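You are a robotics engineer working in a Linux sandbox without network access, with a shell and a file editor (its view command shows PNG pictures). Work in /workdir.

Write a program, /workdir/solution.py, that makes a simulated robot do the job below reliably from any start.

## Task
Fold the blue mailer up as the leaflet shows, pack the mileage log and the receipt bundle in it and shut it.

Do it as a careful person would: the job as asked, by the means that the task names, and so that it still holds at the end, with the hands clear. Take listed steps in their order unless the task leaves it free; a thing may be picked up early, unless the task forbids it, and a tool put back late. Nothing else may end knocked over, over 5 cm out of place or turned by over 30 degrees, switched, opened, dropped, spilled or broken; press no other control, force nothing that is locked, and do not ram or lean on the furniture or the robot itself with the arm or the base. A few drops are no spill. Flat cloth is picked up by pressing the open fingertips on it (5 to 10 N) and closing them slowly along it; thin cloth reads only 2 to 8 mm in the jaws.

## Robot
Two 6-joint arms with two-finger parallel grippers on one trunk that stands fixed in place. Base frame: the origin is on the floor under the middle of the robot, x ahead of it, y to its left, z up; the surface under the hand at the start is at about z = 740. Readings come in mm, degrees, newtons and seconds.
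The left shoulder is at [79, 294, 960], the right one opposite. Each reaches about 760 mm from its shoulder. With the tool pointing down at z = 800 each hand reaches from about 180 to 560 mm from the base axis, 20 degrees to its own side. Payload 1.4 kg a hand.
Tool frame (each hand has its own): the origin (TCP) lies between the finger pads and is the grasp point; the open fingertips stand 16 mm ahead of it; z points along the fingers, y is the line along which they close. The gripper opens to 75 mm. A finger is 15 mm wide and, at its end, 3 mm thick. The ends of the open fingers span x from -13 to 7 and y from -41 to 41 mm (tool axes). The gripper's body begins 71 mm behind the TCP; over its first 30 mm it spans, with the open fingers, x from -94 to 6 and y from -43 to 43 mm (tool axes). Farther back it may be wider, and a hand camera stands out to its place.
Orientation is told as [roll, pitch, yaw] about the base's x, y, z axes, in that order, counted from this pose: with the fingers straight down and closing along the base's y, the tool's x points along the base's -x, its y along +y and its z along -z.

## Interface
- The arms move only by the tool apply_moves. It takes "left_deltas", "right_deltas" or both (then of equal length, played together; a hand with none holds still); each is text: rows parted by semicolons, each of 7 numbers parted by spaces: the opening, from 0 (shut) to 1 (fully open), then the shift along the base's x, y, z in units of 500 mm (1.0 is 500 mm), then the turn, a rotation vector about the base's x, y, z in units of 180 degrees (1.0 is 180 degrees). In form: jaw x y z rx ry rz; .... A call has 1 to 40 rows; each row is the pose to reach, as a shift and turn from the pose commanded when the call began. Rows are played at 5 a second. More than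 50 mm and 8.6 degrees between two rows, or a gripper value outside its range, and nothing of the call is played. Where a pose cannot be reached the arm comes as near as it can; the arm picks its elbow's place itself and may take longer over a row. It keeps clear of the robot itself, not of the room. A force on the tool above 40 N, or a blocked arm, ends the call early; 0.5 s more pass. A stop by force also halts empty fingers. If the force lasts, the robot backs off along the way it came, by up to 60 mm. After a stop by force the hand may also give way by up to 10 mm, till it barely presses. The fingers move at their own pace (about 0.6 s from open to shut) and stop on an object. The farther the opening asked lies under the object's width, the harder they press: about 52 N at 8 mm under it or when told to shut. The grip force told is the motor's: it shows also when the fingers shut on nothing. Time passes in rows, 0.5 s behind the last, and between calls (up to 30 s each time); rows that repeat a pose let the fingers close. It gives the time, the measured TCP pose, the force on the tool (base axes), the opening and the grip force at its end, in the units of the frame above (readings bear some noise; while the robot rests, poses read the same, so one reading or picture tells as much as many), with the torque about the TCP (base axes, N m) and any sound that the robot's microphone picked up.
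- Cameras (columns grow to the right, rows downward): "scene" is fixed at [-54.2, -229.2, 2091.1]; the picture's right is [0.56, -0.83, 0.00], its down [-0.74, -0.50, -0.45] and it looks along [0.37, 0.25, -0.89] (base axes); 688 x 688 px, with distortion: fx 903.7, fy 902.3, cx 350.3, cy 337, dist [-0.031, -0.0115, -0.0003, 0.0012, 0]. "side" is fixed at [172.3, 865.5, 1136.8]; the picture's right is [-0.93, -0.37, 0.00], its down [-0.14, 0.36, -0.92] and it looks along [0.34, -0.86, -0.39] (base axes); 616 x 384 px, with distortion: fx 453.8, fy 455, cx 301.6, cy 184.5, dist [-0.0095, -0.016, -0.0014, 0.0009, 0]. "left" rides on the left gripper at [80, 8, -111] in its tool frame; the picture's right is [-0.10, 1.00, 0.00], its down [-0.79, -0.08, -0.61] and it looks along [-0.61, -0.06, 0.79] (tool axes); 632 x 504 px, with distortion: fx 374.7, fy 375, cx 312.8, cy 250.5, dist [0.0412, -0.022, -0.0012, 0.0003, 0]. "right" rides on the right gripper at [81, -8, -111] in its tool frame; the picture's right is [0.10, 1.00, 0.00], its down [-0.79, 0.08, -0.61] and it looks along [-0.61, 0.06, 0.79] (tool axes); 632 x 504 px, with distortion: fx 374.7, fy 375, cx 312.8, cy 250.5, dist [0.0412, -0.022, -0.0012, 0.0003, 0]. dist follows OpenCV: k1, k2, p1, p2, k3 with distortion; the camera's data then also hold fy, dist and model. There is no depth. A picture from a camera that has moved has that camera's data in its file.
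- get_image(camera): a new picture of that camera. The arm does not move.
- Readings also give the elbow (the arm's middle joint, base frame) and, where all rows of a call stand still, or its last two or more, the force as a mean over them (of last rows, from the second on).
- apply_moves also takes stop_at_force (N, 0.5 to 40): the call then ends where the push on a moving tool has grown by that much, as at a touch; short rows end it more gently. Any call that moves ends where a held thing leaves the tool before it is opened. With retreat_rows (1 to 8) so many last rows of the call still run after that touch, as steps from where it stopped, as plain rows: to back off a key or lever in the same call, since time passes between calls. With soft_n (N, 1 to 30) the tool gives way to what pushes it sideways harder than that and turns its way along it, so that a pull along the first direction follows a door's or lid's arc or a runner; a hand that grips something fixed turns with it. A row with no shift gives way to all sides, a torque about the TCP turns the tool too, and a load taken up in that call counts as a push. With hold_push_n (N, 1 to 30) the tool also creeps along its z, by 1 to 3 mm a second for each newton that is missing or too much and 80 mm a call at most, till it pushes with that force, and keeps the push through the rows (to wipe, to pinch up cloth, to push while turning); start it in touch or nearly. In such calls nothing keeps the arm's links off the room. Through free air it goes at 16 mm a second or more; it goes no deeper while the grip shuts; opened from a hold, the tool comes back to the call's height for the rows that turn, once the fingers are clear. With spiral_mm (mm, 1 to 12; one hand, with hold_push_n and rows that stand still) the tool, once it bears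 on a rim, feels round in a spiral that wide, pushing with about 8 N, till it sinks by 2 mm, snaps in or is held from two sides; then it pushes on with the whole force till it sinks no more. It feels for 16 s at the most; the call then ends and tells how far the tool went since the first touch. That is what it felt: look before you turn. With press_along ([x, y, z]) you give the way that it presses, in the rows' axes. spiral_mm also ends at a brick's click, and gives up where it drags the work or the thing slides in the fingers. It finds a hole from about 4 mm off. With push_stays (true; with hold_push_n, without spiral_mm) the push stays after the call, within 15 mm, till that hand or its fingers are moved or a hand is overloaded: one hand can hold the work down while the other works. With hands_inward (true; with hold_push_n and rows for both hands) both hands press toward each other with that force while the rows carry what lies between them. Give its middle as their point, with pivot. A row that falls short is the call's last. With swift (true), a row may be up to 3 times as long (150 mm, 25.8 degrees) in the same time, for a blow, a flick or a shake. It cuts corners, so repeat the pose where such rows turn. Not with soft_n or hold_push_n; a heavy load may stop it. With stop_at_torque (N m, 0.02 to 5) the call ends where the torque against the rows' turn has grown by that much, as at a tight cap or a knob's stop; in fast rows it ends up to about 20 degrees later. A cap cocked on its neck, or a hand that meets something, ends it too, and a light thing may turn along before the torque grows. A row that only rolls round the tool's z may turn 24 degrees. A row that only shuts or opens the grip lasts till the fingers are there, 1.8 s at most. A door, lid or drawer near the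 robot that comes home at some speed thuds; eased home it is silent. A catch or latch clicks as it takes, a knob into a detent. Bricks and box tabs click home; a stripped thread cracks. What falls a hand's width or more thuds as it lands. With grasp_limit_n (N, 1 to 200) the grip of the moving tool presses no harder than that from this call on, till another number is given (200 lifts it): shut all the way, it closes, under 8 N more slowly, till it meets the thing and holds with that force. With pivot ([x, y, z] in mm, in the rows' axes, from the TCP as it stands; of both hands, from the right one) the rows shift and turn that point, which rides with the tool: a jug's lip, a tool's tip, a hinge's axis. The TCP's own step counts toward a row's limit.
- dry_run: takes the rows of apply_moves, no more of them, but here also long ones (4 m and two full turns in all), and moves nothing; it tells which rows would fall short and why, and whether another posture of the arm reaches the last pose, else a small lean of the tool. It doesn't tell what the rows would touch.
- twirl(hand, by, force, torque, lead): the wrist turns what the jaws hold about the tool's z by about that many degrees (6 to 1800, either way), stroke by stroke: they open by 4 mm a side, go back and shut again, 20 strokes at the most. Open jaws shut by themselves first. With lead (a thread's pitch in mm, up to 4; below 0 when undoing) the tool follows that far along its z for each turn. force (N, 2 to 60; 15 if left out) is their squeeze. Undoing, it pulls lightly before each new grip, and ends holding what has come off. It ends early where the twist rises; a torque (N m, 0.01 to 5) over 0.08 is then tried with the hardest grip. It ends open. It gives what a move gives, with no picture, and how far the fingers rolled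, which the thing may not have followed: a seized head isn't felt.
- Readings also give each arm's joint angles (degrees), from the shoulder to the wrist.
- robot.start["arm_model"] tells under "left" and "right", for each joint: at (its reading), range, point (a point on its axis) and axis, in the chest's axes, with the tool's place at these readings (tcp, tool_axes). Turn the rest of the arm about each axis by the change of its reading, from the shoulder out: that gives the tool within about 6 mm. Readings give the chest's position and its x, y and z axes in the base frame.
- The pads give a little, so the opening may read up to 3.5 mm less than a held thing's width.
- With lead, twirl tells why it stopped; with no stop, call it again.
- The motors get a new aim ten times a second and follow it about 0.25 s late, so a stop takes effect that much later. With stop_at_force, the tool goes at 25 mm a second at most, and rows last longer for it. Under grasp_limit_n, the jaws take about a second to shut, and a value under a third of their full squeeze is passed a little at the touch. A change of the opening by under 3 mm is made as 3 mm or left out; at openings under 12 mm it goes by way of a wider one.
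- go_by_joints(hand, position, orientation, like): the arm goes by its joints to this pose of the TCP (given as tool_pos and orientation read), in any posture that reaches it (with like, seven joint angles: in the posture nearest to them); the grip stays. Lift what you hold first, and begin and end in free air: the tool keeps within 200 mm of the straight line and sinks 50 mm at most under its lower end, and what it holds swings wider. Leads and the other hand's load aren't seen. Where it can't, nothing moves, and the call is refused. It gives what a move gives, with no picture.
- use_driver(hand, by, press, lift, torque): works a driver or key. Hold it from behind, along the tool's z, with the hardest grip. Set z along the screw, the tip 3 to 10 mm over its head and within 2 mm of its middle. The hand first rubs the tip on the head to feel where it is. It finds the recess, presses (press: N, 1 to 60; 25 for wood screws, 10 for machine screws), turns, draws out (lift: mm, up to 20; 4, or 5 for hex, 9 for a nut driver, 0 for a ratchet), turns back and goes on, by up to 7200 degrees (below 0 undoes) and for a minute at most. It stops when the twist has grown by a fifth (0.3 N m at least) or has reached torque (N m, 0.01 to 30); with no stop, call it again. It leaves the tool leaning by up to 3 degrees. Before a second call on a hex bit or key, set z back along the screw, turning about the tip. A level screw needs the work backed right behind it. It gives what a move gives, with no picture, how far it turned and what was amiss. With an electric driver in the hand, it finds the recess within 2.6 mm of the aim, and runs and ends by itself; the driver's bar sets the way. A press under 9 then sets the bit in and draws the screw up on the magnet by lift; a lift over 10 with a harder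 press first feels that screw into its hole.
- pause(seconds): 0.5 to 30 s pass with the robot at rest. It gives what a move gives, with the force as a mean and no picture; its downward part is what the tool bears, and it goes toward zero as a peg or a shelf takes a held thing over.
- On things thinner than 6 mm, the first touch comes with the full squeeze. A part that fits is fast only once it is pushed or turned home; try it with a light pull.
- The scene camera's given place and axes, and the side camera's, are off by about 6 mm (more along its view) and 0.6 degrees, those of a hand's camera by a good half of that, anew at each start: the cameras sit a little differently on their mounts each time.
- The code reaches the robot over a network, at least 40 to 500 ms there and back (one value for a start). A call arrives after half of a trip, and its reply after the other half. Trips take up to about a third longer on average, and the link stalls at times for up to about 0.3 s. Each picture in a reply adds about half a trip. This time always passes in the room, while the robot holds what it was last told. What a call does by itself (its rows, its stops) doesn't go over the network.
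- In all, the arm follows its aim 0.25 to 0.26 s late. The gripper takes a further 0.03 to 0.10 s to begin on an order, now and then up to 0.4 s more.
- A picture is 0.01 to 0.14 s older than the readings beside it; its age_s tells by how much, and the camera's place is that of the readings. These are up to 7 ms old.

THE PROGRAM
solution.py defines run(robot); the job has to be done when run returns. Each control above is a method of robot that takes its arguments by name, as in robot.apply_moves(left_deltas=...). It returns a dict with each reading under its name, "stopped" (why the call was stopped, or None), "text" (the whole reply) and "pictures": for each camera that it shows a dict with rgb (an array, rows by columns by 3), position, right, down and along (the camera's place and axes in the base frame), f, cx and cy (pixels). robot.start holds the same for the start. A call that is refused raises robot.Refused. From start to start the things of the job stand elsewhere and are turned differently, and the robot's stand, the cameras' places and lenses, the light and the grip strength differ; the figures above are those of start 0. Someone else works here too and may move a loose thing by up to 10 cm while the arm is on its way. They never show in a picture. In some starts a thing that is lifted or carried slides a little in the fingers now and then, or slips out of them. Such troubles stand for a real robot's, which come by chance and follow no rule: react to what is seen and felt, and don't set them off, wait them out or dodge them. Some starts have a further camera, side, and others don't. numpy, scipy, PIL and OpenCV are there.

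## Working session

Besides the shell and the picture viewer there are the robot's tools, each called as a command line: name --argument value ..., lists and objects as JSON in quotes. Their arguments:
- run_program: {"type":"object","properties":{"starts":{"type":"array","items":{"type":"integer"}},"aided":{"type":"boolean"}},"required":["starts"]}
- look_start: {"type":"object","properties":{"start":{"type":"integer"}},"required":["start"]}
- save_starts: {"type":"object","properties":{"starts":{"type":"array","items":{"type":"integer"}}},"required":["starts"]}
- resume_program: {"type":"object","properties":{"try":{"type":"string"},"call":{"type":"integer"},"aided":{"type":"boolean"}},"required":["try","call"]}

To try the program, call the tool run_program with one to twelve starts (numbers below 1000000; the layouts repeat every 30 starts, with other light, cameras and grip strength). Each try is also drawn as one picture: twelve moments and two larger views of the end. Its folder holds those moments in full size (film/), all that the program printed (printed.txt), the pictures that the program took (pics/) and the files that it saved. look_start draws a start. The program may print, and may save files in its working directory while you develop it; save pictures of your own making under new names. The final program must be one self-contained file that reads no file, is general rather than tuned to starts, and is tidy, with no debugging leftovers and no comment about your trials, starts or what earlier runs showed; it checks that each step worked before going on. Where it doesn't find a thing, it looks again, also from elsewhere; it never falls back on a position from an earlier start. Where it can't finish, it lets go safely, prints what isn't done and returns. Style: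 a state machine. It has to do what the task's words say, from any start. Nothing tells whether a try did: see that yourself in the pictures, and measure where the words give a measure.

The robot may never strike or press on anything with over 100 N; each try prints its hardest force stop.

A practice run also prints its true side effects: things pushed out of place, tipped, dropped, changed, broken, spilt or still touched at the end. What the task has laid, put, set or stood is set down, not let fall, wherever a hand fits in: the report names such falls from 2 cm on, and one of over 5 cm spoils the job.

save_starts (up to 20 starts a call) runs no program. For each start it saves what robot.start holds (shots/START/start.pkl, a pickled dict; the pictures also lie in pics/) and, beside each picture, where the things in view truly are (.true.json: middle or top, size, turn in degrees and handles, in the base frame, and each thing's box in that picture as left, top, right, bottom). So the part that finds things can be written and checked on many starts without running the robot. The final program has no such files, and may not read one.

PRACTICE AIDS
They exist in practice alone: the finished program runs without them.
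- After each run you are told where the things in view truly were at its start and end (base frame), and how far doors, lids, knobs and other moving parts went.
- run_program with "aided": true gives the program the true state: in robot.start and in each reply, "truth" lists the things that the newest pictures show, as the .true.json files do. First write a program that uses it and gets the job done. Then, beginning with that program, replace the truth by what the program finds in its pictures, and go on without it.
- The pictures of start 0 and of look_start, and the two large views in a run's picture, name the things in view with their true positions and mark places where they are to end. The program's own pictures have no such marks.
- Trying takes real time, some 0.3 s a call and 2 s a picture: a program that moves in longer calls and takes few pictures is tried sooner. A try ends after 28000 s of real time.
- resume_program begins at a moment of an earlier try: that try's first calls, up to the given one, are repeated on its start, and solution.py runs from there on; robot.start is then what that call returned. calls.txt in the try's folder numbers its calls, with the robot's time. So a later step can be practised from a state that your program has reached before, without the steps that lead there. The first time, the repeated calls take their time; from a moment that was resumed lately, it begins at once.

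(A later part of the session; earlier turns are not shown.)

```bash
cd /workdir; cat src/d_rig.py src/f_machine.py
```

```text
# ---------------------------------------------------------------- the robot

FULL_WIDTH = 75.0
# pose: where the tool truly is to be; width: the opening in mm; loads: pairs of a force that it exerts and where.
Way = namedtuple('Way', 'pose width loads', defaults=(None, ()))
# What the motors are told.
Order = namedtuple('Order', 'pose width joints')


def rows_between(a, b, step, turn):
    count = max(1, math.ceil(max(np.max(np.divide(apart(a[hand].pose, b[hand].pose), [step, turn])) for hand in a) - 1e-6))
    return [{hand: Order(between(a[hand].pose, b[hand].pose, s), *(u + s * (v - u) for u, v in zip(a[hand][1:], b[hand][1:])))
             for hand in a} for s in np.arange(1, count + 1) / count]


def row_text(start, order):
    shift, turn = order.pose[:3, 3] - start.pose[:3, 3], rotvec(order.pose[:3, :3] @ start.pose[:3, :3].T)
    return ' '.join(f'{v:.6f}' for v in (np.clip(order.width / FULL_WIDTH, 0, 1), *shift / 500, *turn / 180))


def aim(place, z, x=None, y=None, at=TIP):
    """Tool pose with its point `at` on a place, pointing along z, its x or y as near as can be to the one given."""
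    z = unit(z)
    y = unit(np.cross(z, x if y is None else np.cross(y, z)))
    R = np.array([np.cross(y, z), y, z]).T
    return frame(R, np.asarray(place, float) - R @ at)


def lean(tilt, toward, camera):
    """A hand with the fingers down and its camera toward one heading, then tilted toward another."""
    upright = aim([0, 0, 0], -EZ, x=[cos(camera), sin(camera), 0])[:3, :3]
    return rot(tilt * np.array([-sin(toward), cos(toward), 0])) @ upright


def pad(finger, width):
    """The end of one finger's pad in the tool's frame."""
    return TIP + [0, finger * width / 2, 0]


def shifted(way, by):
    return way._replace(pose=frame(p=by) @ way.pose, loads=())


def raised(way, height):
    return shifted(way, height * EZ)


def drawn_back(way, length):
    return shifted(way, -length * way.pose[:3, 2])


def pressing(way, force):
    return way._replace(loads=[(np.asarray(force, float), TIP)])


def thrusting(way, force):
    return pressing(way, force * way.pose[:3, 2])


def grid(*ranges, step=20):
    axes = [np.linspace(a, b, 1 + math.ceil((b - a) / step)) for a, b in ranges]
    return np.stack(np.meshgrid(*axes), -1).reshape(-1, len(ranges))


TRUNK = np.vstack([grid((160, 160), (-440, 440), (790, 850)), grid((60, 160), (-440, 440), (850, 850))])


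@functools.cache
def hand_planes(width):
    return [np.unique(ConvexHull(hull).equations.round(4), axis=0) for hull in hand_hulls(width)]


@functools.cache
def hand_points(width):
    return np.vstack([a + (b - a) * s for hull in hand_hulls(width) for a in hull for b in hull
                      for s in (0, 0.25, 0.5)]).round()[::2]


@functools.cache
def finger_points(width):
    return np.vstack([np.linspace(a, b, 50) for hull in hand_hulls(width)[:2] for a, b in itertools.combinations(hull, 2)])


def hand_gap(pose, width, points):
    """How far a hand stays from a cloud of points."""
    local = put(inv(pose), points)
    local = local[np.abs(local - [0, 0, -90]).max(1) < 190]
    return min((local @ planes[:, :3].T + planes[:, 3]).max(1).min(initial=90) for planes in hand_planes(round(width)))


class Rig:
    """Moves the hands to true poses and keeps the belief up to date."""

    def __init__(self, robot):
        self.robot, self.reading = robot, robot.start
        chest = np.array(robot.start['chest position'], float).round()
        self.arms = {hand: Arm(robot.start['arm_model'][hand], chest) for hand in HANDS}
        self.belief = Belief(self.arms)
        self.holder = None  # the hand that grips the mailer
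        self.hold = None  # the method that gave it its hold
        self.held = None  # where the mailer is in that hand, unless it stands on the table
        self.load = None  # what the right hand has picked up to pack
        self.room = np.zeros((0, 3))  # points of what stands behind the work
        self.clicks, self.clicks_before, self.put_in = 0, {}, set()
        self.told = {hand: Order(self.read_pose(hand), FULL_WIDTH, self.joints(hand)) for hand in HANDS}
        self.goal = {hand: Way(self.tool(hand), FULL_WIDTH) for hand in HANDS}
        self.astray = set(HANDS)  # hands whose commanded pose is only roughly known

    def listen(self, reply):
        self.clicks += sum(line.count('click') for line in reply['text'].splitlines() if line.startswith('heard'))
        return reply

    def read_pose(self, hand):
        return frame(from_rpy(self.reading[hand + '_orientation']), self.reading[hand + '_tool_pos'])

    def joints(self, hand):
        return self.arms[hand].solve(self.read_pose(hand), np.array(self.reading[hand + '_joint angles'])[JOINTS])[0]

    def width(self, hand):
        return self.reading[hand + '_width']

    def tool(self, hand):
        return self.belief.tool(hand, self.joints(hand))

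    def order_for(self, hand, way, last):
        """What to command so that the soft arm comes to lie as the way asks."""
        q, error = self.belief.joints_for(hand, way.pose, last.joints)
        if error > 2 or self.arms[hand].spare(q) < 1:
            raise Trouble(f'the {hand} hand cannot reach {way.pose[:3, 3].round()}')
        q = q + sum(self.arms[hand].give(q, force, at) for force, at in way.loads)
        return Order(self.arms[hand].forward(q), last.width if way.width is None else way.width, q)

    def halfway(self, hand, a, b):
        """Midway between two orders, turned the way round that the wrist allows."""
        q = (a.joints + b.joints) / 2
        return Order(frame(self.arms[hand].forward(q)[:3, :3], (a.pose[:3, 3] + b.pose[:3, 3]) / 2), (a.width + b.width) / 2, q)

    def move(self, step=12, turn=5, hold=0, **paths):
        """Takes one hand or both through lists of ways, by at most `step` mm and `turn` degrees a row."""
        orders = [{hand: self.told[hand] for hand in paths}]
        for i in range(max(map(len, paths.values()))):
            last = orders[-1]
            order = {hand: self.order_for(hand, ways[min(i, len(ways) - 1)], last[hand]) for hand, ways in paths.items()}
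            if max(np.abs(order[hand].joints - last[hand].joints).max() for hand in paths) > 90:
                orders.append({hand: self.halfway(hand, last[hand], order[hand]) for hand in paths})
            orders.append(order)
        for hand, ways in paths.items():
            self.goal[hand] = ways[-1]._replace(width=orders[-1][hand].width)
        rows = [row for a, b in zip(orders, orders[1:]) for row in rows_between(a, b, step, turn)] + orders[-1:] * hold
        hitches = 0
        while rows:
            played, why = self.play(rows[:40])
            rows = rows[played:]
            if why:
                hitches += 1
                trouble = self.trouble_with(why, paths, hitches)
                if trouble:
                    self.goal.update({hand: Way(self.tool(hand), self.told[hand].width) for hand in paths})
                    raise trouble
                for hand in set(HANDS) - set(paths):
                    if self.goal[hand].loads:
                        self.move(**{hand: [self.goal[hand]]})
                rows = rows_between({hand: self.told[hand] for hand in paths}, rows[0], 12, 5) + rows[1:]

    def trouble_with(self, why, moving, hitches):
        """Nothing is amiss if card slid out of fingers that only push it, or if the resting hand felt a jolt."""
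        named = re.search(r'\((\w+) hand\)', why)
        hand, slipped = named and named[1], 'left the tool' in why
        if slipped and self.load and hand == 'right':
            self.load = None
            return Trouble('the load slipped out of the fingers')
        if slipped and hand == self.holder:
            self.carry_with(None)
            return Lost('the mailer slipped out of the fingers')
        if hitches > 8 or not slipped and hand in (None, *moving):
            return Trouble(f'a move was cut short: {why}')

    def play(self, rows):
        """One call. Returns how many rows are done and why it stopped, if it did."""
        rest = {hand: self.measured(hand) for hand in HANDS}
        self.reading = self.listen(self.robot.apply_moves(**{
            hand + '_deltas': ';'.join(row_text(self.told[hand], row[hand]) for row in rows) for hand in rows[0]}))
        self.told.update(rows[-1])
        if self.held is not None:
            self.belief.put_root(self.tool(self.holder) @ self.held)
        why, done = self.reading['stopped'], len(rows)
        if why:
            # A stop sets the aim of both hands to where they are.
            row = re.search(r'row (\d+)', why)
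            done = min(done, int(row[1]) if row else 1) - 1
            self.told.update({hand: self.measured(hand)._replace(width=rows[done][hand].width) if hand in rows[0]
                              else rest[hand] for hand in HANDS})
            self.astray = set(HANDS)
        elif 'out of reach' in self.reading['text']:
            # A row that falls short is the call's last.
            short = re.findall(r'row (\d+):.*short by ([\d.]+) mm and ([\d.]+) deg', self.reading['text'])
            done, *miss = np.array(short or [(done, 99, 99)], float).max(0).astype(int)
            self.told.update({hand: order._replace(joints=self.joints(hand)) for hand, order in rows[done - 1].items()})
            self.astray |= set(rows[0])
            why = None if max(miss) < 6 else 'out of reach'
        return done, why

    def measured(self, hand):
        return Order(self.read_pose(hand), self.told[hand].width, self.joints(hand))

    def reaches(self, hand, way, spare=3):
        q, error = self.belief.joints_for(hand, way.pose, self.told[hand].joints)
        return error < 0.5 and self.arms[hand].spare(q) > spare and hand_gap(self.arms[hand].forward(q), way.width or 0, TRUNK) > 25

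    def arm_points(self, hand, q):
        """Points along the forearm and the wrist."""
        joints = self.arms[hand].chain(q + self.belief.x[Belief.OFFSETS[hand]])[1]
        return np.vstack([np.linspace(joints[2], joints[3], 7), joints[4:]])

    def arm_hulls(self, hand):
        joints = self.arms[hand].chain(self.joints(hand) + self.belief.x[Belief.OFFSETS[hand]])[1]
        ball = unit([v for v in itertools.product((-1, 0, 1), repeat=3) if any(v)])
        return [np.vstack([a + 45 * ball, b + 45 * ball]) for a, b in zip(joints, joints[1:])]

    def route_gap(self, hand, route, width, things):
        """The least room that hand and arm have on the way, leaving out where it begins and ends."""
        other = OTHER[hand]
        beside = put(self.tool(other), hand_points(round(self.told[other].width)))
        other_arm, gaps = self.arm_points(other, self.told[other].joints), []
        for q in route:
            pose, arm = self.belief.tool(hand, q), self.arm_points(hand, q)
            gaps.append(min(hand_gap(pose, width, things), hand_gap(self.arms[hand].forward(q), width, TRUNK) - 16,
                            hand_gap(pose, width, beside) - 14, hand_gap(pose, width, other_arm) - 55,
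                            put(pose, hand_points(round(width)))[:, 2].min() - TABLE,
                            cdist(arm, things).min() - 45, cdist(arm, beside).min() - 55, cdist(arm, other_arm).min() - 100))
        return np.min(np.array(gaps) - np.minimum(0, np.minimum(gaps[0], gaps[-1]) - 16))

    def card(self):
        return put(self.belief.mailer(), card_points(self.belief.angles()))

    def route(self, hand, way):
        """Ways through the air that take an empty hand there, round whatever is in between."""
        here = self.goal[hand]._replace(loads=())
        way = way._replace(width=here.width if way.width is None else way.width, loads=())
        things = np.vstack([self.card(), self.room])
        outward = [0, SIDE[hand], 0.6]
        detours = [lambda w: w, lambda w: drawn_back(w, 70), lambda w: raised(w, 90),
                   lambda w: shifted(drawn_back(w, 40), np.multiply(outward, 100)), lambda w: raised(drawn_back(w, 70), 130)]
        pairs = sorted(itertools.product(range(len(detours)), repeat=2), key=sum)
        best = (-np.inf, None)
        for stops in ([[detours[a](here), detours[b](way)] for a, b in pairs]
                      + [[detours[a](here), self.parked(hand), detours[b](way)] for a, b in pairs]):
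            route = [self.told[hand].joints]
            try:
                for stop in stops + [way]:
                    q = self.order_for(hand, stop, Order(None, 0, route[-1])).joints
                    route += list(np.linspace(route[-1], q, 1 + math.ceil(np.abs(q - route[-1]).max() / 5 - 0.01))[1:])
            except Trouble:
                continue
            gap = self.route_gap(hand, route, max(here.width, way.width), things)
            if gap > best[0]:
                best = (gap, route)
            if gap > 14:
                break
        return [Way(self.belief.tool(hand, q), way.width) for q in best[1][1:]] + [way] if best[0] > 0 else []

    def go(self, hand, way):
        route = self.route(hand, way)
        if not route:
            raise Trouble(f'the {hand} hand finds no clear way to {way.pose[:3, 3].round()}')
        self.move(step=40, turn=8, **{hand: route})

    def go_any(self, hand, ways):
        """Goes to the first of the ways that can be reached."""
        for way in ways:
            if self.reaches(hand, way) and self.route(hand, way):
                return self.go(hand, way)
        raise Trouble(f'the {hand} hand finds no clear way to {ways[0].pose[:3, 3].round()}')

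    def parked(self, hand):
        return Way(frame(lean(0, 0, 180 + SIDE[hand] * 30), [270, SIDE[hand] * 430, 950]))

    def park(self, *hands):
        for hand in hands:
            self.go(hand, self.parked(hand))
            if hand in self.astray:
                pose, _, q = self.told[hand]
                self.reading = self.robot.go_by_joints(hand=hand, position=pose[:3, 3].tolist(), orientation=to_rpy(pose),
                                                       like=np.insert(q, 2, 0).tolist())
                self.astray.discard(hand)

    def at(self, place, R, width=None, point=TIP):
        """A way given in the mailer's frame."""
        return Way(self.belief.mailer() @ frame(R, np.asarray(place, float) - R @ point), width)

    def against(self, name, angle, spot, R, gap=0, angles=None):
        """The way in which shut fingers, turned as R in the mailer's frame, push a panel to an angle from outside.
        The spot is a point of the panel as it lies flat."""
        panel = unfolded({**self.belief.angles(), **(angles or {}), name: angle})[name]
        pose = frame(R, put(panel, [*spot, 0]) - R @ TIP)
        points = put(inv(panel) @ pose, finger_points(0))
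        points = points[(panel_at(points) == NAMES.index(name)) & (points[:, 2] < 30)]
        first = points[points[:, 2].argmax()]
        pose = self.belief.mailer() @ frame(p=-panel[:3, 2] * (first[2] + gap)) @ pose
        lever = (first - PANELS[name].hinge) @ PANELS[name].out
        force = self.belief.mailer()[:3, :3] @ panel[:3, 2] * crease_moment(name, angle) / lever
        return Way(pose, 0, [] if gap else [(force, TIP)])

    def carry(self, *poses, **pace):
        """Takes the held mailer through poses."""
        self.move(**pace, **{self.holder: [Way(pose @ inv(self.held)) for pose in poses]})

    def look(self, camera, guesses=(), reach=25):
        self.belief, seen = self.belief.after(self.picture(camera), reach, guesses)
        if seen.fails():
            raise Lost(f'the {camera} camera does not show the mailer where it should be')
        if self.held is not None:
            self.carry_with(self.holder)
        return seen

    def measure(self, camera, name, *angles):
        """Looks how far a crease is folded, with some angles in mind."""
        self.look(camera, [(name, angle) for angle in angles])

    def wait(self, seconds):
        self.reading = self.listen(self.robot.pause(seconds=seconds))

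    def grip(self, hand, width):
        self.move(hold=3, **{hand: [self.goal[hand]._replace(width=width)]})

    def pinch(self, hand, least=1):
        self.grip(hand, 0)
        if self.width(hand) < least:
            raise Lost(f'the {hand} fingers have shut on nothing')

    def relax(self, hand):
        self.move(hold=1, **{hand: [self.goal[hand]._replace(loads=())]})

    def carry_with(self, hand, panel=None):
        self.belief.hang_from(panel or self.belief.root)
        self.holder, self.held = hand, inv(self.tool(hand)) @ self.belief.root_pose() if hand else None

    def picture(self, camera):
        picture = Picture(camera, self.listen(self.robot.get_image(camera=camera))['pictures'][camera])
        if camera in HANDS:
            picture.mount = inv(self.read_pose(camera)) @ picture.pose
            picture.joints, picture.width = self.joints(camera), self.width(camera)
        back = inv(self.belief.camera(picture))
        for hand in HANDS:
            hulls = hand_hulls(self.width(hand))[:3 if hand == camera else None]
            picture.hide([put(back @ self.tool(hand), hull) for hull in hulls], 15 if camera in HANDS else 7)
        picture.hide([put(back, TRUNK)], 21 if camera in HANDS else 3)
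        if camera == 'scene':
            picture.hide([put(back, hull) for hand in HANDS for hull in self.arm_hulls(hand)], 3)
        return picture


# ---------------------------------------------------------------- the state machine

Step = namedtuple('Step', 'name hold work args', defaults=((),))
PLAN = [
    Step('fold up the back wall', Holding.hold_base, Folding.fold_back_wall),
    Step('fold up the front wall', Holding.hold_base, Folding.fold_front_wall),
    Step('turn in the left ears', Holding.hold_front_wall, Folding.fold_ears, ['left']),
    Step('raise the left side', Holding.hold_front_wall, Folding.raise_strip, ['left']),
    Step('right the back wall', Holding.hold_front_wall, Folding.right_back_wall),
    Step('lock the left side', Holding.hold_front_wall, Folding.lock_wall, ['left']),
    Step('turn in the right ears', Holding.hold_left_wall, Folding.fold_ears, ['right']),
    Step('raise the right side', Holding.hold_left_wall, Folding.raise_strip, ['right']),
    Step('lock the right side', Holding.hold_left_wall, Folding.lock_wall, ['right']),
    Step('pack the mileage log', Holding.stand_to_pack, Packing.pack, [ITEMS[0], 0]),
    Step('pack the receipt bundle', Holding.stand_to_pack, Packing.pack, [ITEMS[1], THICK]),
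    Step('fold the right wing', Holding.hold_lid, Shutting.fold_wing, ['right']),
    Step('fold the tuck flap', Holding.hold_lid, Shutting.fold_tuck),
    Step('fold the left wing', Holding.hold_front, Shutting.fold_wing, ['left']),
    Step('shut the lid', Holding.stand_to_shut, Shutting.shut_lid)]
TRIES = 5


class Job(Shutting):
    """Each state returns the next one. A trouble leads to back_off, to release or, after too many, to give_up."""

    def __init__(self, robot):
        super().__init__(robot)
        self.plan, self.troubles, self.calibrated = list(PLAN), 0, False
        self.setbacks = (Trouble, robot.Refused, ValueError, ArithmeticError)  # the last two: geometry without a solution

    def run(self, state=None):
        state = state or self.begin
        while state:
            try:
                state = state()
            except self.setbacks as trouble:
                state = self.react(state, trouble)

    def react(self, state, trouble):
        print(f'Trouble in trying to {self.plan[0].name}: {trouble}')
        self.troubles += 1
        if self.troubles >= TRIES:
            return self.give_up
        # What is still pinched in the air is not let go at the first doubt.
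        aloft = self.hold == Holding.hold_base and self.width('right') > 1 and self.troubles < 3
        keeps_hold = state == self.work and self.hold and (aloft or not isinstance(trouble, Lost))
        return self.back_off if keeps_hold else self.release

    def begin(self):
        self.move(step=40, turn=8, **{hand: [self.parked(hand)._replace(width=FULL_WIDTH)] for hand in HANDS})
        return self.search

    def search(self):
        if not self.calibrated:
            self.belief = Belief(self.arms)
        self.find_mailer()
        self.park(*HANDS)
        if not self.calibrated:
            self.calibrate()
            self.calibrated = True
        if self.plan[0].work == Folding.fold_front_wall and self.belief.angle('front wall') > 35:
            self.plan.pop(0)
        return self.take_hold

    def take_hold(self):
        hold = self.plan[0].hold
        if hold != self.hold:
            self.hold = None
            hold(self)
            self.hold = hold
        return self.work

    def work(self):
        step = self.plan[0]
        if not step.work(self, *step.args):
            raise Trouble('the check fails')
        self.plan.pop(0)
        self.troubles = 0
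        return self.take_hold if self.plan else self.finish

    def back_off(self):
        """The working hand gets clear, the holding one stays."""
        for hand in HANDS:
            if hand != self.holder:
                self.withdraw(hand)
        return self.take_hold

    def clear_hands(self):
        self.hold = None
        for hand in sorted(HANDS, key=lambda hand: hand == self.holder):
            with contextlib.suppress(*self.setbacks):
                if hand == self.holder:
                    self.lay_down()
            with contextlib.suppress(*self.setbacks):
                self.withdraw(hand)
        self.carry_with(None)
        if self.belief.angle('front wall') > 35 and self.belief.angle('left inner wall') < 80:
            self.belief.expect('front wall', 66, 8)

    def release(self):
        self.clear_hands()
        return self.search

    def give_up(self):
        self.clear_hands()
        print('Not done:', ', '.join(step.name for step in self.plan))

    def finish(self):
        print('The mailer is folded, packed and shut.')


def run(robot):
    Job(robot).run()
```

```bash
cd /workdir; sed -n 1,450p src/e_steps.py
```

```text
# ---------------------------------------------------------------- finding and holding the mailer

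LEAFLET_SLOPE = 0.65  # the leaflet behind the work leans back by this much for its height
# Where the mailer is put for each part of the work, so that both arms reach it and it is clear of the tray.
HANDOVER = frame(rot(EZ * 55) @ rot(EY * 6), [365, 130, 950])
LID_HANDOVER = frame(rot(EZ * 33) @ rot(EY * 13), [345, 168, 922])
ALOFT = frame(rot(EZ * 86) @ rot(EY * -5) @ rot(EX * 62), [395, 25, 1155])
EAR_PLACE = {'left': flat(372, 238, 10), 'right': flat(363, 254, -21)}
ROLL_PLACE = {'left': flat(370, 238, 4), 'right': flat(365, 150, 0)}
STRIP_OFFER = {'left': flat(360, 110, 12, TABLE + 90) @ about(-48 * EY, EX * 20),
               'right': flat(360, 190, -8, TABLE + 60) @ about(80 * EY, EX * -20)}
PACKING_PLACE = flat(343, 134, -3)
SHUTTING_PLACE = flat(395, 138, 9)
# The right hand on the base, and on the front wall as that lies flat; the hands at the sides of the lid as that lies flat.
FROM_FRONT = aim([0, 0, 0], EX, x=-EY)[:3, :3]
FRONT_GRIP = aim([-WALL_X - 16, -48, CARD / 2], [cos(30), sin(30), 0], x=-EY)
FROM_SIDE = {'left': aim([0, 0, 0], [-sin(38), -cos(38), 0], x=EX)[:3, :3],
             'right': aim([0, 0, 0], [-sin(22), cos(22), 0], x=-EX)[:3, :3]}


def folded(name, angle):
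    return unfolded({name: angle})[name]


class Holding(Rig):
    def viewpoints(self, hand):
        """The scene camera, and then a hand's camera from one place after another."""
        yield 'scene'
        for out in (310, 160, 440, 235, 375):
            way = Way(frame(lean(14, 180, SIDE[hand] * 135), [265, SIDE[hand] * out, 1000]), FULL_WIDTH)
            if self.reaches(hand, way) and self.route(hand, way):
                self.go(hand, way)
                yield hand

    def find_mailer(self):
        for camera in self.viewpoints('left'):
            picture, belief = self.picture(camera), self.belief.copy()
            pose = flat(350, 100, 0)
            for reach in (400, 60):
                pose = find_outline(picture, belief.camera(picture), belief.angles(), pose[:3, 3], reach)
            belief.lay_mailer(8, 3, pose)
            belief, seen = belief.after(picture, 8 if camera == 'scene' else 25)
            if seen.met > max(25, 0.55 * seen.due):
                self.belief = belief
                return
        raise Trouble('the mailer is nowhere to be seen')

    def calibrate(self):
        """Learns where hands and cameras truly are, from views of the flat blank."""
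        behind = grid((-40, 560), (0, 280))
        leaflet = max(self.card()[:, 0].max() + 10, 480)
        self.room = np.c_[leaflet + LEAFLET_SLOPE * behind[:, 1], behind + [0, TABLE]]
        base = self.belief.mailer()
        over = flat(np.clip(base[0, 3], 300, 360), base[1, 3], heading(base[:3, 0]) / 2)
        for hand, s in SIDE.items():
            views = 0
            for place, z, x in (((10, s * 20, 170), (0, -s * 0.15, -1), (-0.3, s, 0)),
                                ((30, s * 70, 110), (0.1, -s * 0.1, -1), (-1, s * 0.3, 0)),
                                ((-10, s * 30, 90), (0, -s * 0.5, -1), (0, s, 0))):
                self.go_any(hand, [Way(over @ aim(np.add(place, [0, s * 60 * k, 0]), np.add(z, [0.4 * k, -s * k, 0]), x=x))
                                   for k in (0, 0.2, 0.4, 0.6, 0.8, 1)])
                picture = self.picture(hand)
                self.belief.see_fingertips(picture)
                belief, seen = self.belief.first_fit(picture)
                if seen.share() > 0.65:
                    self.belief, views = belief, views + 1
            self.park(hand)
            if views < 2:
                raise Lost(f'the {hand} camera does not show the blank where it should be')
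        if self.belief.fit(self.picture('scene'), 4).share() < 0.75:
            raise Lost('the blank has been moved')

    def tip_on_mailer(self, hand, point=TIP):
        return put(inv(self.belief.mailer()) @ self.tool(hand), point)

    def lid(self):
        return self.belief.mailer() @ unfolded(self.belief.angles())['lid']

    def held_at(self, place, front=90):
        """The way of the hand that carries the mailer, with the base at a place."""
        return Way(place @ unfolded({'front wall': front})[self.belief.root] @ inv(self.held))

    def press_down(self):
        """The hand that has put the mailer on the table keeps it there."""
        way = self.goal[self.holder]
        if self.holder == 'left':
            self.grip('left', 16)
            self.grip('left', 0)
        self.move(hold=1, **{self.holder: [pressing(way, -8 * EZ)]})
        self.belief.expect('front wall', 89, 1.5)
        self.belief.lay_mailer(4, 2)
        self.held = None

    def shift(self, place, panel='base'):
        self.relax(self.holder)
        self.carry_with(self.holder, panel)
        self.move(**{self.holder: [self.held_at(pose) for pose in
                                   (frame(p=8 * EZ) @ self.belief.mailer(), frame(p=8 * EZ) @ place, place)]})

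    def let_go(self, hand, width=30, back=70):
        self.relax(hand)
        self.grip(hand, max(width, self.told[hand].width))
        if self.holder == hand:
            self.carry_with(None)
            self.belief.lay_mailer(3, 2)
        ways = [drawn_back(self.goal[hand], length) for length in range(10, back + 1, 10)]
        self.move(**{hand: [self.goal[hand], *itertools.takewhile(lambda way: self.reaches(hand, way, 1.5), ways)][-1:]})

    def take_by_slot(self):
        """Puts the left fingertips into a tab's slot and spreads them."""
        def clear(R):
            return hand_gap(self.at([0, SLOT_Y, -5], R).pose, 0, TRUNK) > 25

        def tap(y):
            way = self.at([-1, y, CARD + 1.3], R, 0)
            self.move(step=6, hold=1, left=[raised(way, 7), way, pressing(way, -5 * EZ)])
            return self.tip_on_mailer('left')[2]

        R = next(filter(clear, (lean(tilt, 0, 180) for tilt in range(10, 40))), lean(40, 0, 180))
        self.go('left', self.at([0, SLOT_Y, 28], R, 0))
        self.belief.lay_mailer(2, 1)
        self.look('scene')
        self.look('left')
        level = tap(68)
        for off in (0, 1, -1, 2, -2, 3, -3, 4, -4, 5, -5):
            if tap(SLOT_Y + 1 + off) < level - 1.6:
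                # The push has to go on growing while the fingers spread, or the arm lets it off.
                self.move(hold=1, left=[pressing(self.goal['left'], -13 * EZ)])
                self.move(hold=4, left=[pressing(self.goal['left']._replace(width=12), -14 * EZ)])
                if self.width('left') > 4:
                    raise Trouble('the fingertips slid out of the slot')
                return self.carry_with('left')
        raise Trouble('the fingertips do not find the slot')

    def lift_blank(self):
        """Draws the blank out from under the trunk with its far end raised, clear of the leaflet."""
        start, near = self.belief.mailer(), self.card()[:, 0].min()
        out = max(0, 188 - near)
        tilt = 9 + out / 9

        def tipped(angle, ahead, height):
            return frame(p=[ahead, 0, height]) @ about([near, 0, TABLE], -angle * EY) @ start

        self.carry(tipped(0, 0, 6), tipped(tilt / 2, out / 4, 16), tipped(tilt, out, 20), step=8)
        self.carry(tipped(tilt, out, 60), tipped(5, 205 - near, 150), HANDOVER, step=15, turn=4)

    def pinch_base(self):
        self.belief.loosen(Belief.PLACE, [2, 2, 2, 2, 2, 1])
        self.look('left')
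        self.move(step=30, right=[self.at([-130, -30, 25], FROM_FRONT, 50), self.at([-120, 0, CARD / 2], FROM_FRONT, 50)])
        self.move(hold=1, right=[self.at([x, 0, CARD / 2], FROM_FRONT, 24) for x in (-50, -26)])
        self.pinch('right')
        self.carry_with('right')

    def leave_slot(self):
        """The fingertips are wedged in the slot: rocking pries them out."""
        way = self.goal['left']
        for angle in (16, 24, 32, 40):
            self.move(step=6, hold=1, left=[raised(way._replace(pose=way.pose @ about(TIP, EX * angle)), angle / 2.4)])
            if self.width('left') > 5:
                return self.move(left=[drawn_back(self.goal['left'], 30)])
        raise Trouble('the fingertips stay in the slot')

    def pinch_lid(self):
        """The left fingers reach across the wing onto the lid."""
        grip = frame(FROM_SIDE['left'], [138, 50, CARD / 2] - FROM_SIDE['left'] @ TIP)
        self.go('left', drawn_back(Way(self.lid() @ grip, 36), 95))
        self.look('scene')
        self.look('left')
        self.move(step=10, hold=1, left=[Way(self.lid() @ grip)])
        self.pinch('left')
        self.carry_with('left', 'lid')

    def pinch_front(self):
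        """The right fingers reach down the front wall of the finished tray."""
        R = lean(15, -90, -90)
        self.go('right', self.at([-56, -62, 85], R, 36))
        self.look('scene')
        self.look('right')
        self.move(step=10, hold=1, right=[self.at([-55, -52, 50], R), self.at([-53, -45, 24], R), self.at([-WALL_X, -42, 11], R, 20)])
        self.pinch('right')
        self.carry_with('right', 'base')

    def astride(self, hand, height, width, tilt=27):
        """The fingers astride a side wall."""
        return self.at([-16 - 0.6 * (27 - tilt) + 0.3 * max(0, 25 - height), SIDE[hand] * EAR_Y, height], lean(tilt, 180, 180), width)

    # The holds that the steps ask for.

    def hold_base(self):
        """The right hand holds the base in the air, from the front. It stands ready, for the slot's hold doesn't last."""
        lies_flat = self.belief.angle('back wall') < 25
        self.go('right', Way((HANDOVER if lies_flat else LID_HANDOVER) @ frame(FROM_FRONT, [-146, -170, 140]), 50))
        if lies_flat:
            self.take_by_slot()
            self.lift_blank()
            self.pinch_base()
            self.leave_slot()
        else:
            self.pinch_lid()
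            self.carry_with('left', 'base')
            self.carry(frame(p=30 * EZ) @ self.belief.mailer(), flat(345, 140, 25, TABLE + 45), LID_HANDOVER, step=15, turn=4)
            self.pinch_base()
            self.grip('left', 36)
            self.carry(self.belief.mailer() @ frame(p=-90 * EY))

    def hold_front_wall(self):
        """The right hand holds the loose front wall upright, with the base on the table."""
        def way(width):
            return Way(self.belief.mailer() @ folded('front wall', self.belief.angle('front wall')) @ FRONT_GRIP, width)

        if not self.holder:
            self.go('right', drawn_back(way(40), 75))
            self.measure('right', 'front wall', 50, 65, 80)
            self.move(step=10, hold=1, right=[way(30)])
            self.pinch('right')
            self.carry_with('right', 'front wall')
            self.shift(EAR_PLACE['left'], 'front wall')
        else:
            self.move(step=15, turn=4, right=[self.held_at(frame(p=height * EZ) @ EAR_PLACE['left'], front)
                                              for height, front in ((130, 56), (55, 56), (10, 78), (0, 90))])
        self.press_down()
        self.look('scene')

    def hold_left_wall(self):
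        """The left hand holds the finished left wall, with the base on the table."""
        self.go('left', self.astride('left', 85, 34, 19))
        self.look('left')
        self.move(hold=1, left=[self.astride('left', 70, 34, 19), self.astride('left', 25, 34, 19)])
        self.pinch('left', 4)
        relieved = self.holder
        self.carry_with('left', 'base')
        if relieved:
            self.let_go('right', 24)
            self.park('right')
        self.shift(EAR_PLACE['right'])
        self.press_down()
        self.look('scene')

    def stand_at(self, place):
        self.park(*(hand for hand in HANDS if hand != self.holder))
        if np.any(np.greater(apart(self.belief.mailer(), place), (16, 7))):
            if not self.holder:
                self.pinch_front()
            self.shift(place)
        if self.holder:
            self.let_go(self.holder)
            self.park(*HANDS)
        self.look('scene')

    def stand_to_pack(self):
        self.stand_at(PACKING_PLACE)

    def stand_to_shut(self):
        self.stand_at(SHUTTING_PLACE)

    def hold_lid(self):
        self.stand_to_pack()
        self.pinch_lid()
        self.move(left=[pressing(self.goal['left'], -3 * EZ)])

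    def hold_front(self):
        self.stand_to_pack()
        self.pinch_front()
        self.move(hold=1, right=[pressing(self.goal['right'], -8 * EZ)])

    # Getting clear after a trouble.

    def withdraw(self, hand):
        """Takes a hand out of whatever it is at, and parks it."""
        if hand == 'right' and self.load:
            self.put_back()
        with contextlib.suppress(Trouble):
            if hand_gap(self.tool(hand), self.width(hand), self.card()) < 20 or hand == self.holder:
                self.let_go(hand, min(self.width(hand) + 20, FULL_WIDTH), 90)
        self.park(hand)

    def put_back(self):
        item, picked = self.load
        self.move(step=20, right=[raised(self.goal['right'], max(0, picked.pose[2, 3] + 100 - self.goal['right'].pose[2, 3])),
                                  raised(picked, 100)])
        self.move(step=8, hold=1, right=[picked])
        self.grip('right', item.breadth + 14)
        self.load = None
        self.move(right=[raised(self.goal['right'], 70)])

    def lay_down(self):
        """Brings the carried mailer as near to the table as the hand can take it and still draw out."""
        hand = self.holder
        self.carry_with(hand, 'base')
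        height, places = self.belief.mailer()[2, 3], []
        if height > TABLE + 12:
            points = np.vstack([card_points(self.belief.angles()), put(inv(self.held), hand_points(20))])
            for pitch, yaw, x in itertools.product((0, 15, 30, 40), (0, 20), (330, 365)):
                place = flat(x, 150, yaw) @ frame(rot(EY * pitch))
                far, _, up = put(place, points).T
                lowest = TABLE + np.max(TABLE + np.maximum(0, far - self.room[:, 0].min() - 20) / LEAFLET_SLOPE - up)
                places += [flat(x, 150, yaw, z) @ frame(rot(EY * pitch)) for z in np.arange(lowest, height, 20)]
            for place in sorted(places, key=lambda place: place[2, 3]):
                ways = [raised(self.held_at(place), min(height - place[2, 3], 100)), self.held_at(place)]
                if all(self.reaches(hand, way) for way in (drawn_back(ways[1]._replace(width=60), 90), *ways)):
                    self.move(step=15, turn=4, **{hand: ways})
                    break
        if hand == 'left' and self.told['left'].width > self.width('left') + 5:
            self.leave_slot()
        elif self.belief.mailer()[2, 3] > TABLE + 12:
            self.grip(hand, 60)


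# ---------------------------------------------------------------- folding the walls

SETTING_TIME = 5  # seconds for which a crease is held, so that it keeps its fold
# How a hand leans at an ear at three fold angles; where it pushes, up the wall and out; how far it folds the ear.
EAR_PUSHES = {
    ('left', 'back'): ({-36: (52, 125, 230), 60: (56, 139, 205), 155: (64, 143, 195)}, (28, 33), 151),
    ('left', 'front'): ({0: (47, 103, 120), 60: (43, 107, 124), 155: (49, 85, 83)}, (-26, 31), 148),
    ('right', 'back'): ({-36: (67, -86, 1), 60: (46, -105, -53), 155: (44, -129, -85)}, (27, 32), 153),
    ('right', 'front'): ({0: (33, -70, -84), 60: (42, -87, -94), 155: (40, -89, -84)}, (-27, 32), 148)}


def front_wall_pose(angle):
    """Where the front wall is held while the base is turned up against it by this angle."""
    s = angle / 135
    return frame(rot(EZ * (44 + 22 * s)) @ rot(EY * (30 - 8 * s)) @ rot(EX * (33 + 16 * s)), [425, 40, 975])


class Folding(Holding):
    """A crease springs back by two fifths, so each is folded well past its place. The steps return whether they worked."""

    def present(self, pose):
        self.park('left')
        self.carry(pose, step=15, turn=4)
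        self.belief.loosen(Belief.PLACE, [3, 3, 3, 2, 2, 2])

    def round_back_crease(self, place, angle, gap=0):
        """One fingertip folds the back wall while the other comes to lie under the base, till the jaws squeeze both."""
        along, inward = fold_axes('back wall', angle)
        slope = np.interp(angle, [0, 110], [47, 12])
        upper = [WALL_X, 20, CARD / 2] + 44 * along - (CARD / 2 + gap) * inward
        width = (upper[2] + np.interp(angle, [0, 90, 125, 138], [25, 14, 10, 0])) / cos(slope)
        push = place[:3, :3] @ inward * np.interp(angle, [0, 15, 130, 145], [0, 6, 6, 3]) * (gap == 0)
        pose = place @ aim(upper, [-cos(slope), 0, sin(slope)], x=-EY, at=pad(1, width))
        return (Way(pose, width, [(push, pad(1, width))]),
                self.goal['right']._replace(loads=[(-push, put(self.held, upper))]))

    def turn_back_wall(self, place, angles, gap=0):
        """Returns the place to aim at next, which makes up for how far the arms gave way."""
        left, right = zip(*[self.round_back_crease(place, angle, gap) for angle in angles])
        self.move(left=left, right=right, step=12, turn=6, hold=1)
        lag = put(self.belief.mailer() @ inv(place) @ left[-1].pose, TIP) - put(self.tool('left'), TIP)
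        return frame(p=0.7 * lag) @ place

    def fold_back_wall(self):
        self.present(ALOFT)
        self.look('scene')
        self.go('left', drawn_back(self.round_back_crease(self.belief.mailer(), 0, 14)[0], 45))
        self.look('left')
        place = start = self.belief.mailer()
        self.turn_back_wall(place, (0,), 14)
        for angles in ((0, 15, 30), (45, 60), (75, 90), (105, 115), (130,), (138,), (148,)):
            place = self.turn_back_wall(place, angles)
            self.belief.expect('back wall', 0.6 * angles[-1], 8)
        for _ in range(2):
            lever = WALL_X - self.tip_on_mailer('left', pad(1, self.width('left')))[0]
            self.grip('left', 2 + lever * 0.5)
        self.wait(SETTING_TIME)
        self.turn_back_wall(place, (140, 125), 1)
        self.turn_back_wall(start, (110, 95, 85), 8)
        self.belief.expect('back wall', 87, 6)
        for hand in HANDS:
            self.belief.expect(hand + ' back ear', -28, 8)
        self.move(left=[drawn_back(self.goal['left'], 70)])
        self.present(front_wall_pose(0))
        self.measure('scene', 'back wall', 75, 60, 45, 25, 5)
        return self.belief.angle('back wall') > 65

    def strip_way(self, hand, outer, place=None, y=133, width=0, slant=20):
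        """A hand that pinches the side strip from its end."""
        s, place = SIDE[hand], self.belief.mailer() if place is None else place
        grip = aim([-16, s * y, CARD / 2], [sin(slant), -s * cos(slant), 0], x=-EX)
        return Way(place @ folded(hand + ' outer wall', outer) @ grip, width)

    def turn_front_wall(self, angles, strip):
        self.move(step=12, turn=5, right=[Way(front_wall_pose(a) @ inv(self.held)) for a in angles],
                  left=[Way(front_wall_pose(a) @ inv(folded('front wall', a)) @ strip) for a in angles])
        self.belief.expect('front wall', angles[-1], 5)

    def fold_front_wall(self):
        """The left hand takes the blank by its strip, the right one moves to the front wall, and they fold it between them."""
        self.present(front_wall_pose(0))
        self.look('scene')
        self.go('left', self.strip_way('left', 0, y=230, width=50, slant=0))
        self.look('left')
        self.move(step=10, hold=1, left=[self.strip_way('left', 0, y=y, width=width, slant=0) for y, width in ((185, 50), (135, 26))])
        self.pinch('left')
        self.hold = None
        self.carry_with('left')
        self.grip('right', 16)
        self.move(step=8, hold=1, right=[Way(self.belief.mailer() @ folded('front wall', self.belief.angle('front wall')) @ FRONT_GRIP)])
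        self.pinch('right')
        self.carry_with('right', 'front wall')
        strip = inv(self.belief.mailer()) @ self.goal['left'].pose
        self.turn_front_wall((10, 30, 50, 70, 90, 106), strip)
        self.wait(SETTING_TIME)
        self.turn_front_wall((80, 56), strip)
        self.belief.expect('back wall', 78, 6)
        self.grip('left', 30)
        self.move(step=15, left=[drawn_back(self.goal['left'], 90)])
        self.park('left')
        self.belief.loosen(Belief.PLACE, [3, 3, 3, 2, 2, 2])
        self.measure('scene', 'front wall', 45, 30, 10)
        return self.belief.angle('front wall') > 35

    def ear_way(self, hand, wall, angle, gap=0):
        leans, (up, out), _ = EAR_PUSHES[hand, wall]
        spot = [up + math.copysign(WALL_X, up), SIDE[hand] * (EAR_Y + out)]
        return self.against(f'{hand} {wall} ear', angle, spot, lean(*blend(leans, angle)), gap)

    def fold_ear(self, hand, wall):
        name = f'{hand} {wall} ear'
        self.go(hand, drawn_back(self.ear_way(hand, wall, self.belief.angle(name), 10), 35))
        self.look(hand)
        start = self.belief.angle(name)
        self.move(step=8, **{hand: [self.ear_way(hand, wall, start, 10)]
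                             + [self.ear_way(hand, wall, a) for a in np.linspace(start, EAR_PUSHES[hand, wall][2], 11)]})
        self.wait(SETTING_TIME)
        self.move(step=8, **{hand: [self.ear_way(hand, wall, 120), raised(self.ear_way(hand, wall, 85), 5),
                                    raised(self.ear_way(hand, wall, 85), 50)]})
        self.belief.expect(name, 92, 5)
        self.look(hand, [(name, 70), (name, 45), (name, start), ('back wall', self.belief.angle('back wall') - 8)])

    def fold_ears(self, hand):
        def loose():
            return [wall for wall in ('back', 'front') if self.belief.angle(f'{hand} {wall} ear') < 72]

        for wall in loose():
            self.fold_ear(hand, wall)
        self.park(hand)
        return not loose()

    def raise_strip(self, hand):
        """The other hand lifts the mailer to offer the strip, which is pinched and stood up as it is put back."""
        other, name, place = OTHER[hand], hand + ' outer wall', ROLL_PLACE[hand]
        self.relax(other)
        self.carry_with(other, 'front wall' if hand == 'left' else 'base')
        start = self.belief.mailer()
        self.move(hold=1, **{other: [self.held_at(frame(p=15 * EZ) @ start, 80), self.held_at(frame(p=70 * EZ) @ start, 58),
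                                     self.held_at(STRIP_OFFER[hand], 45)]})
```

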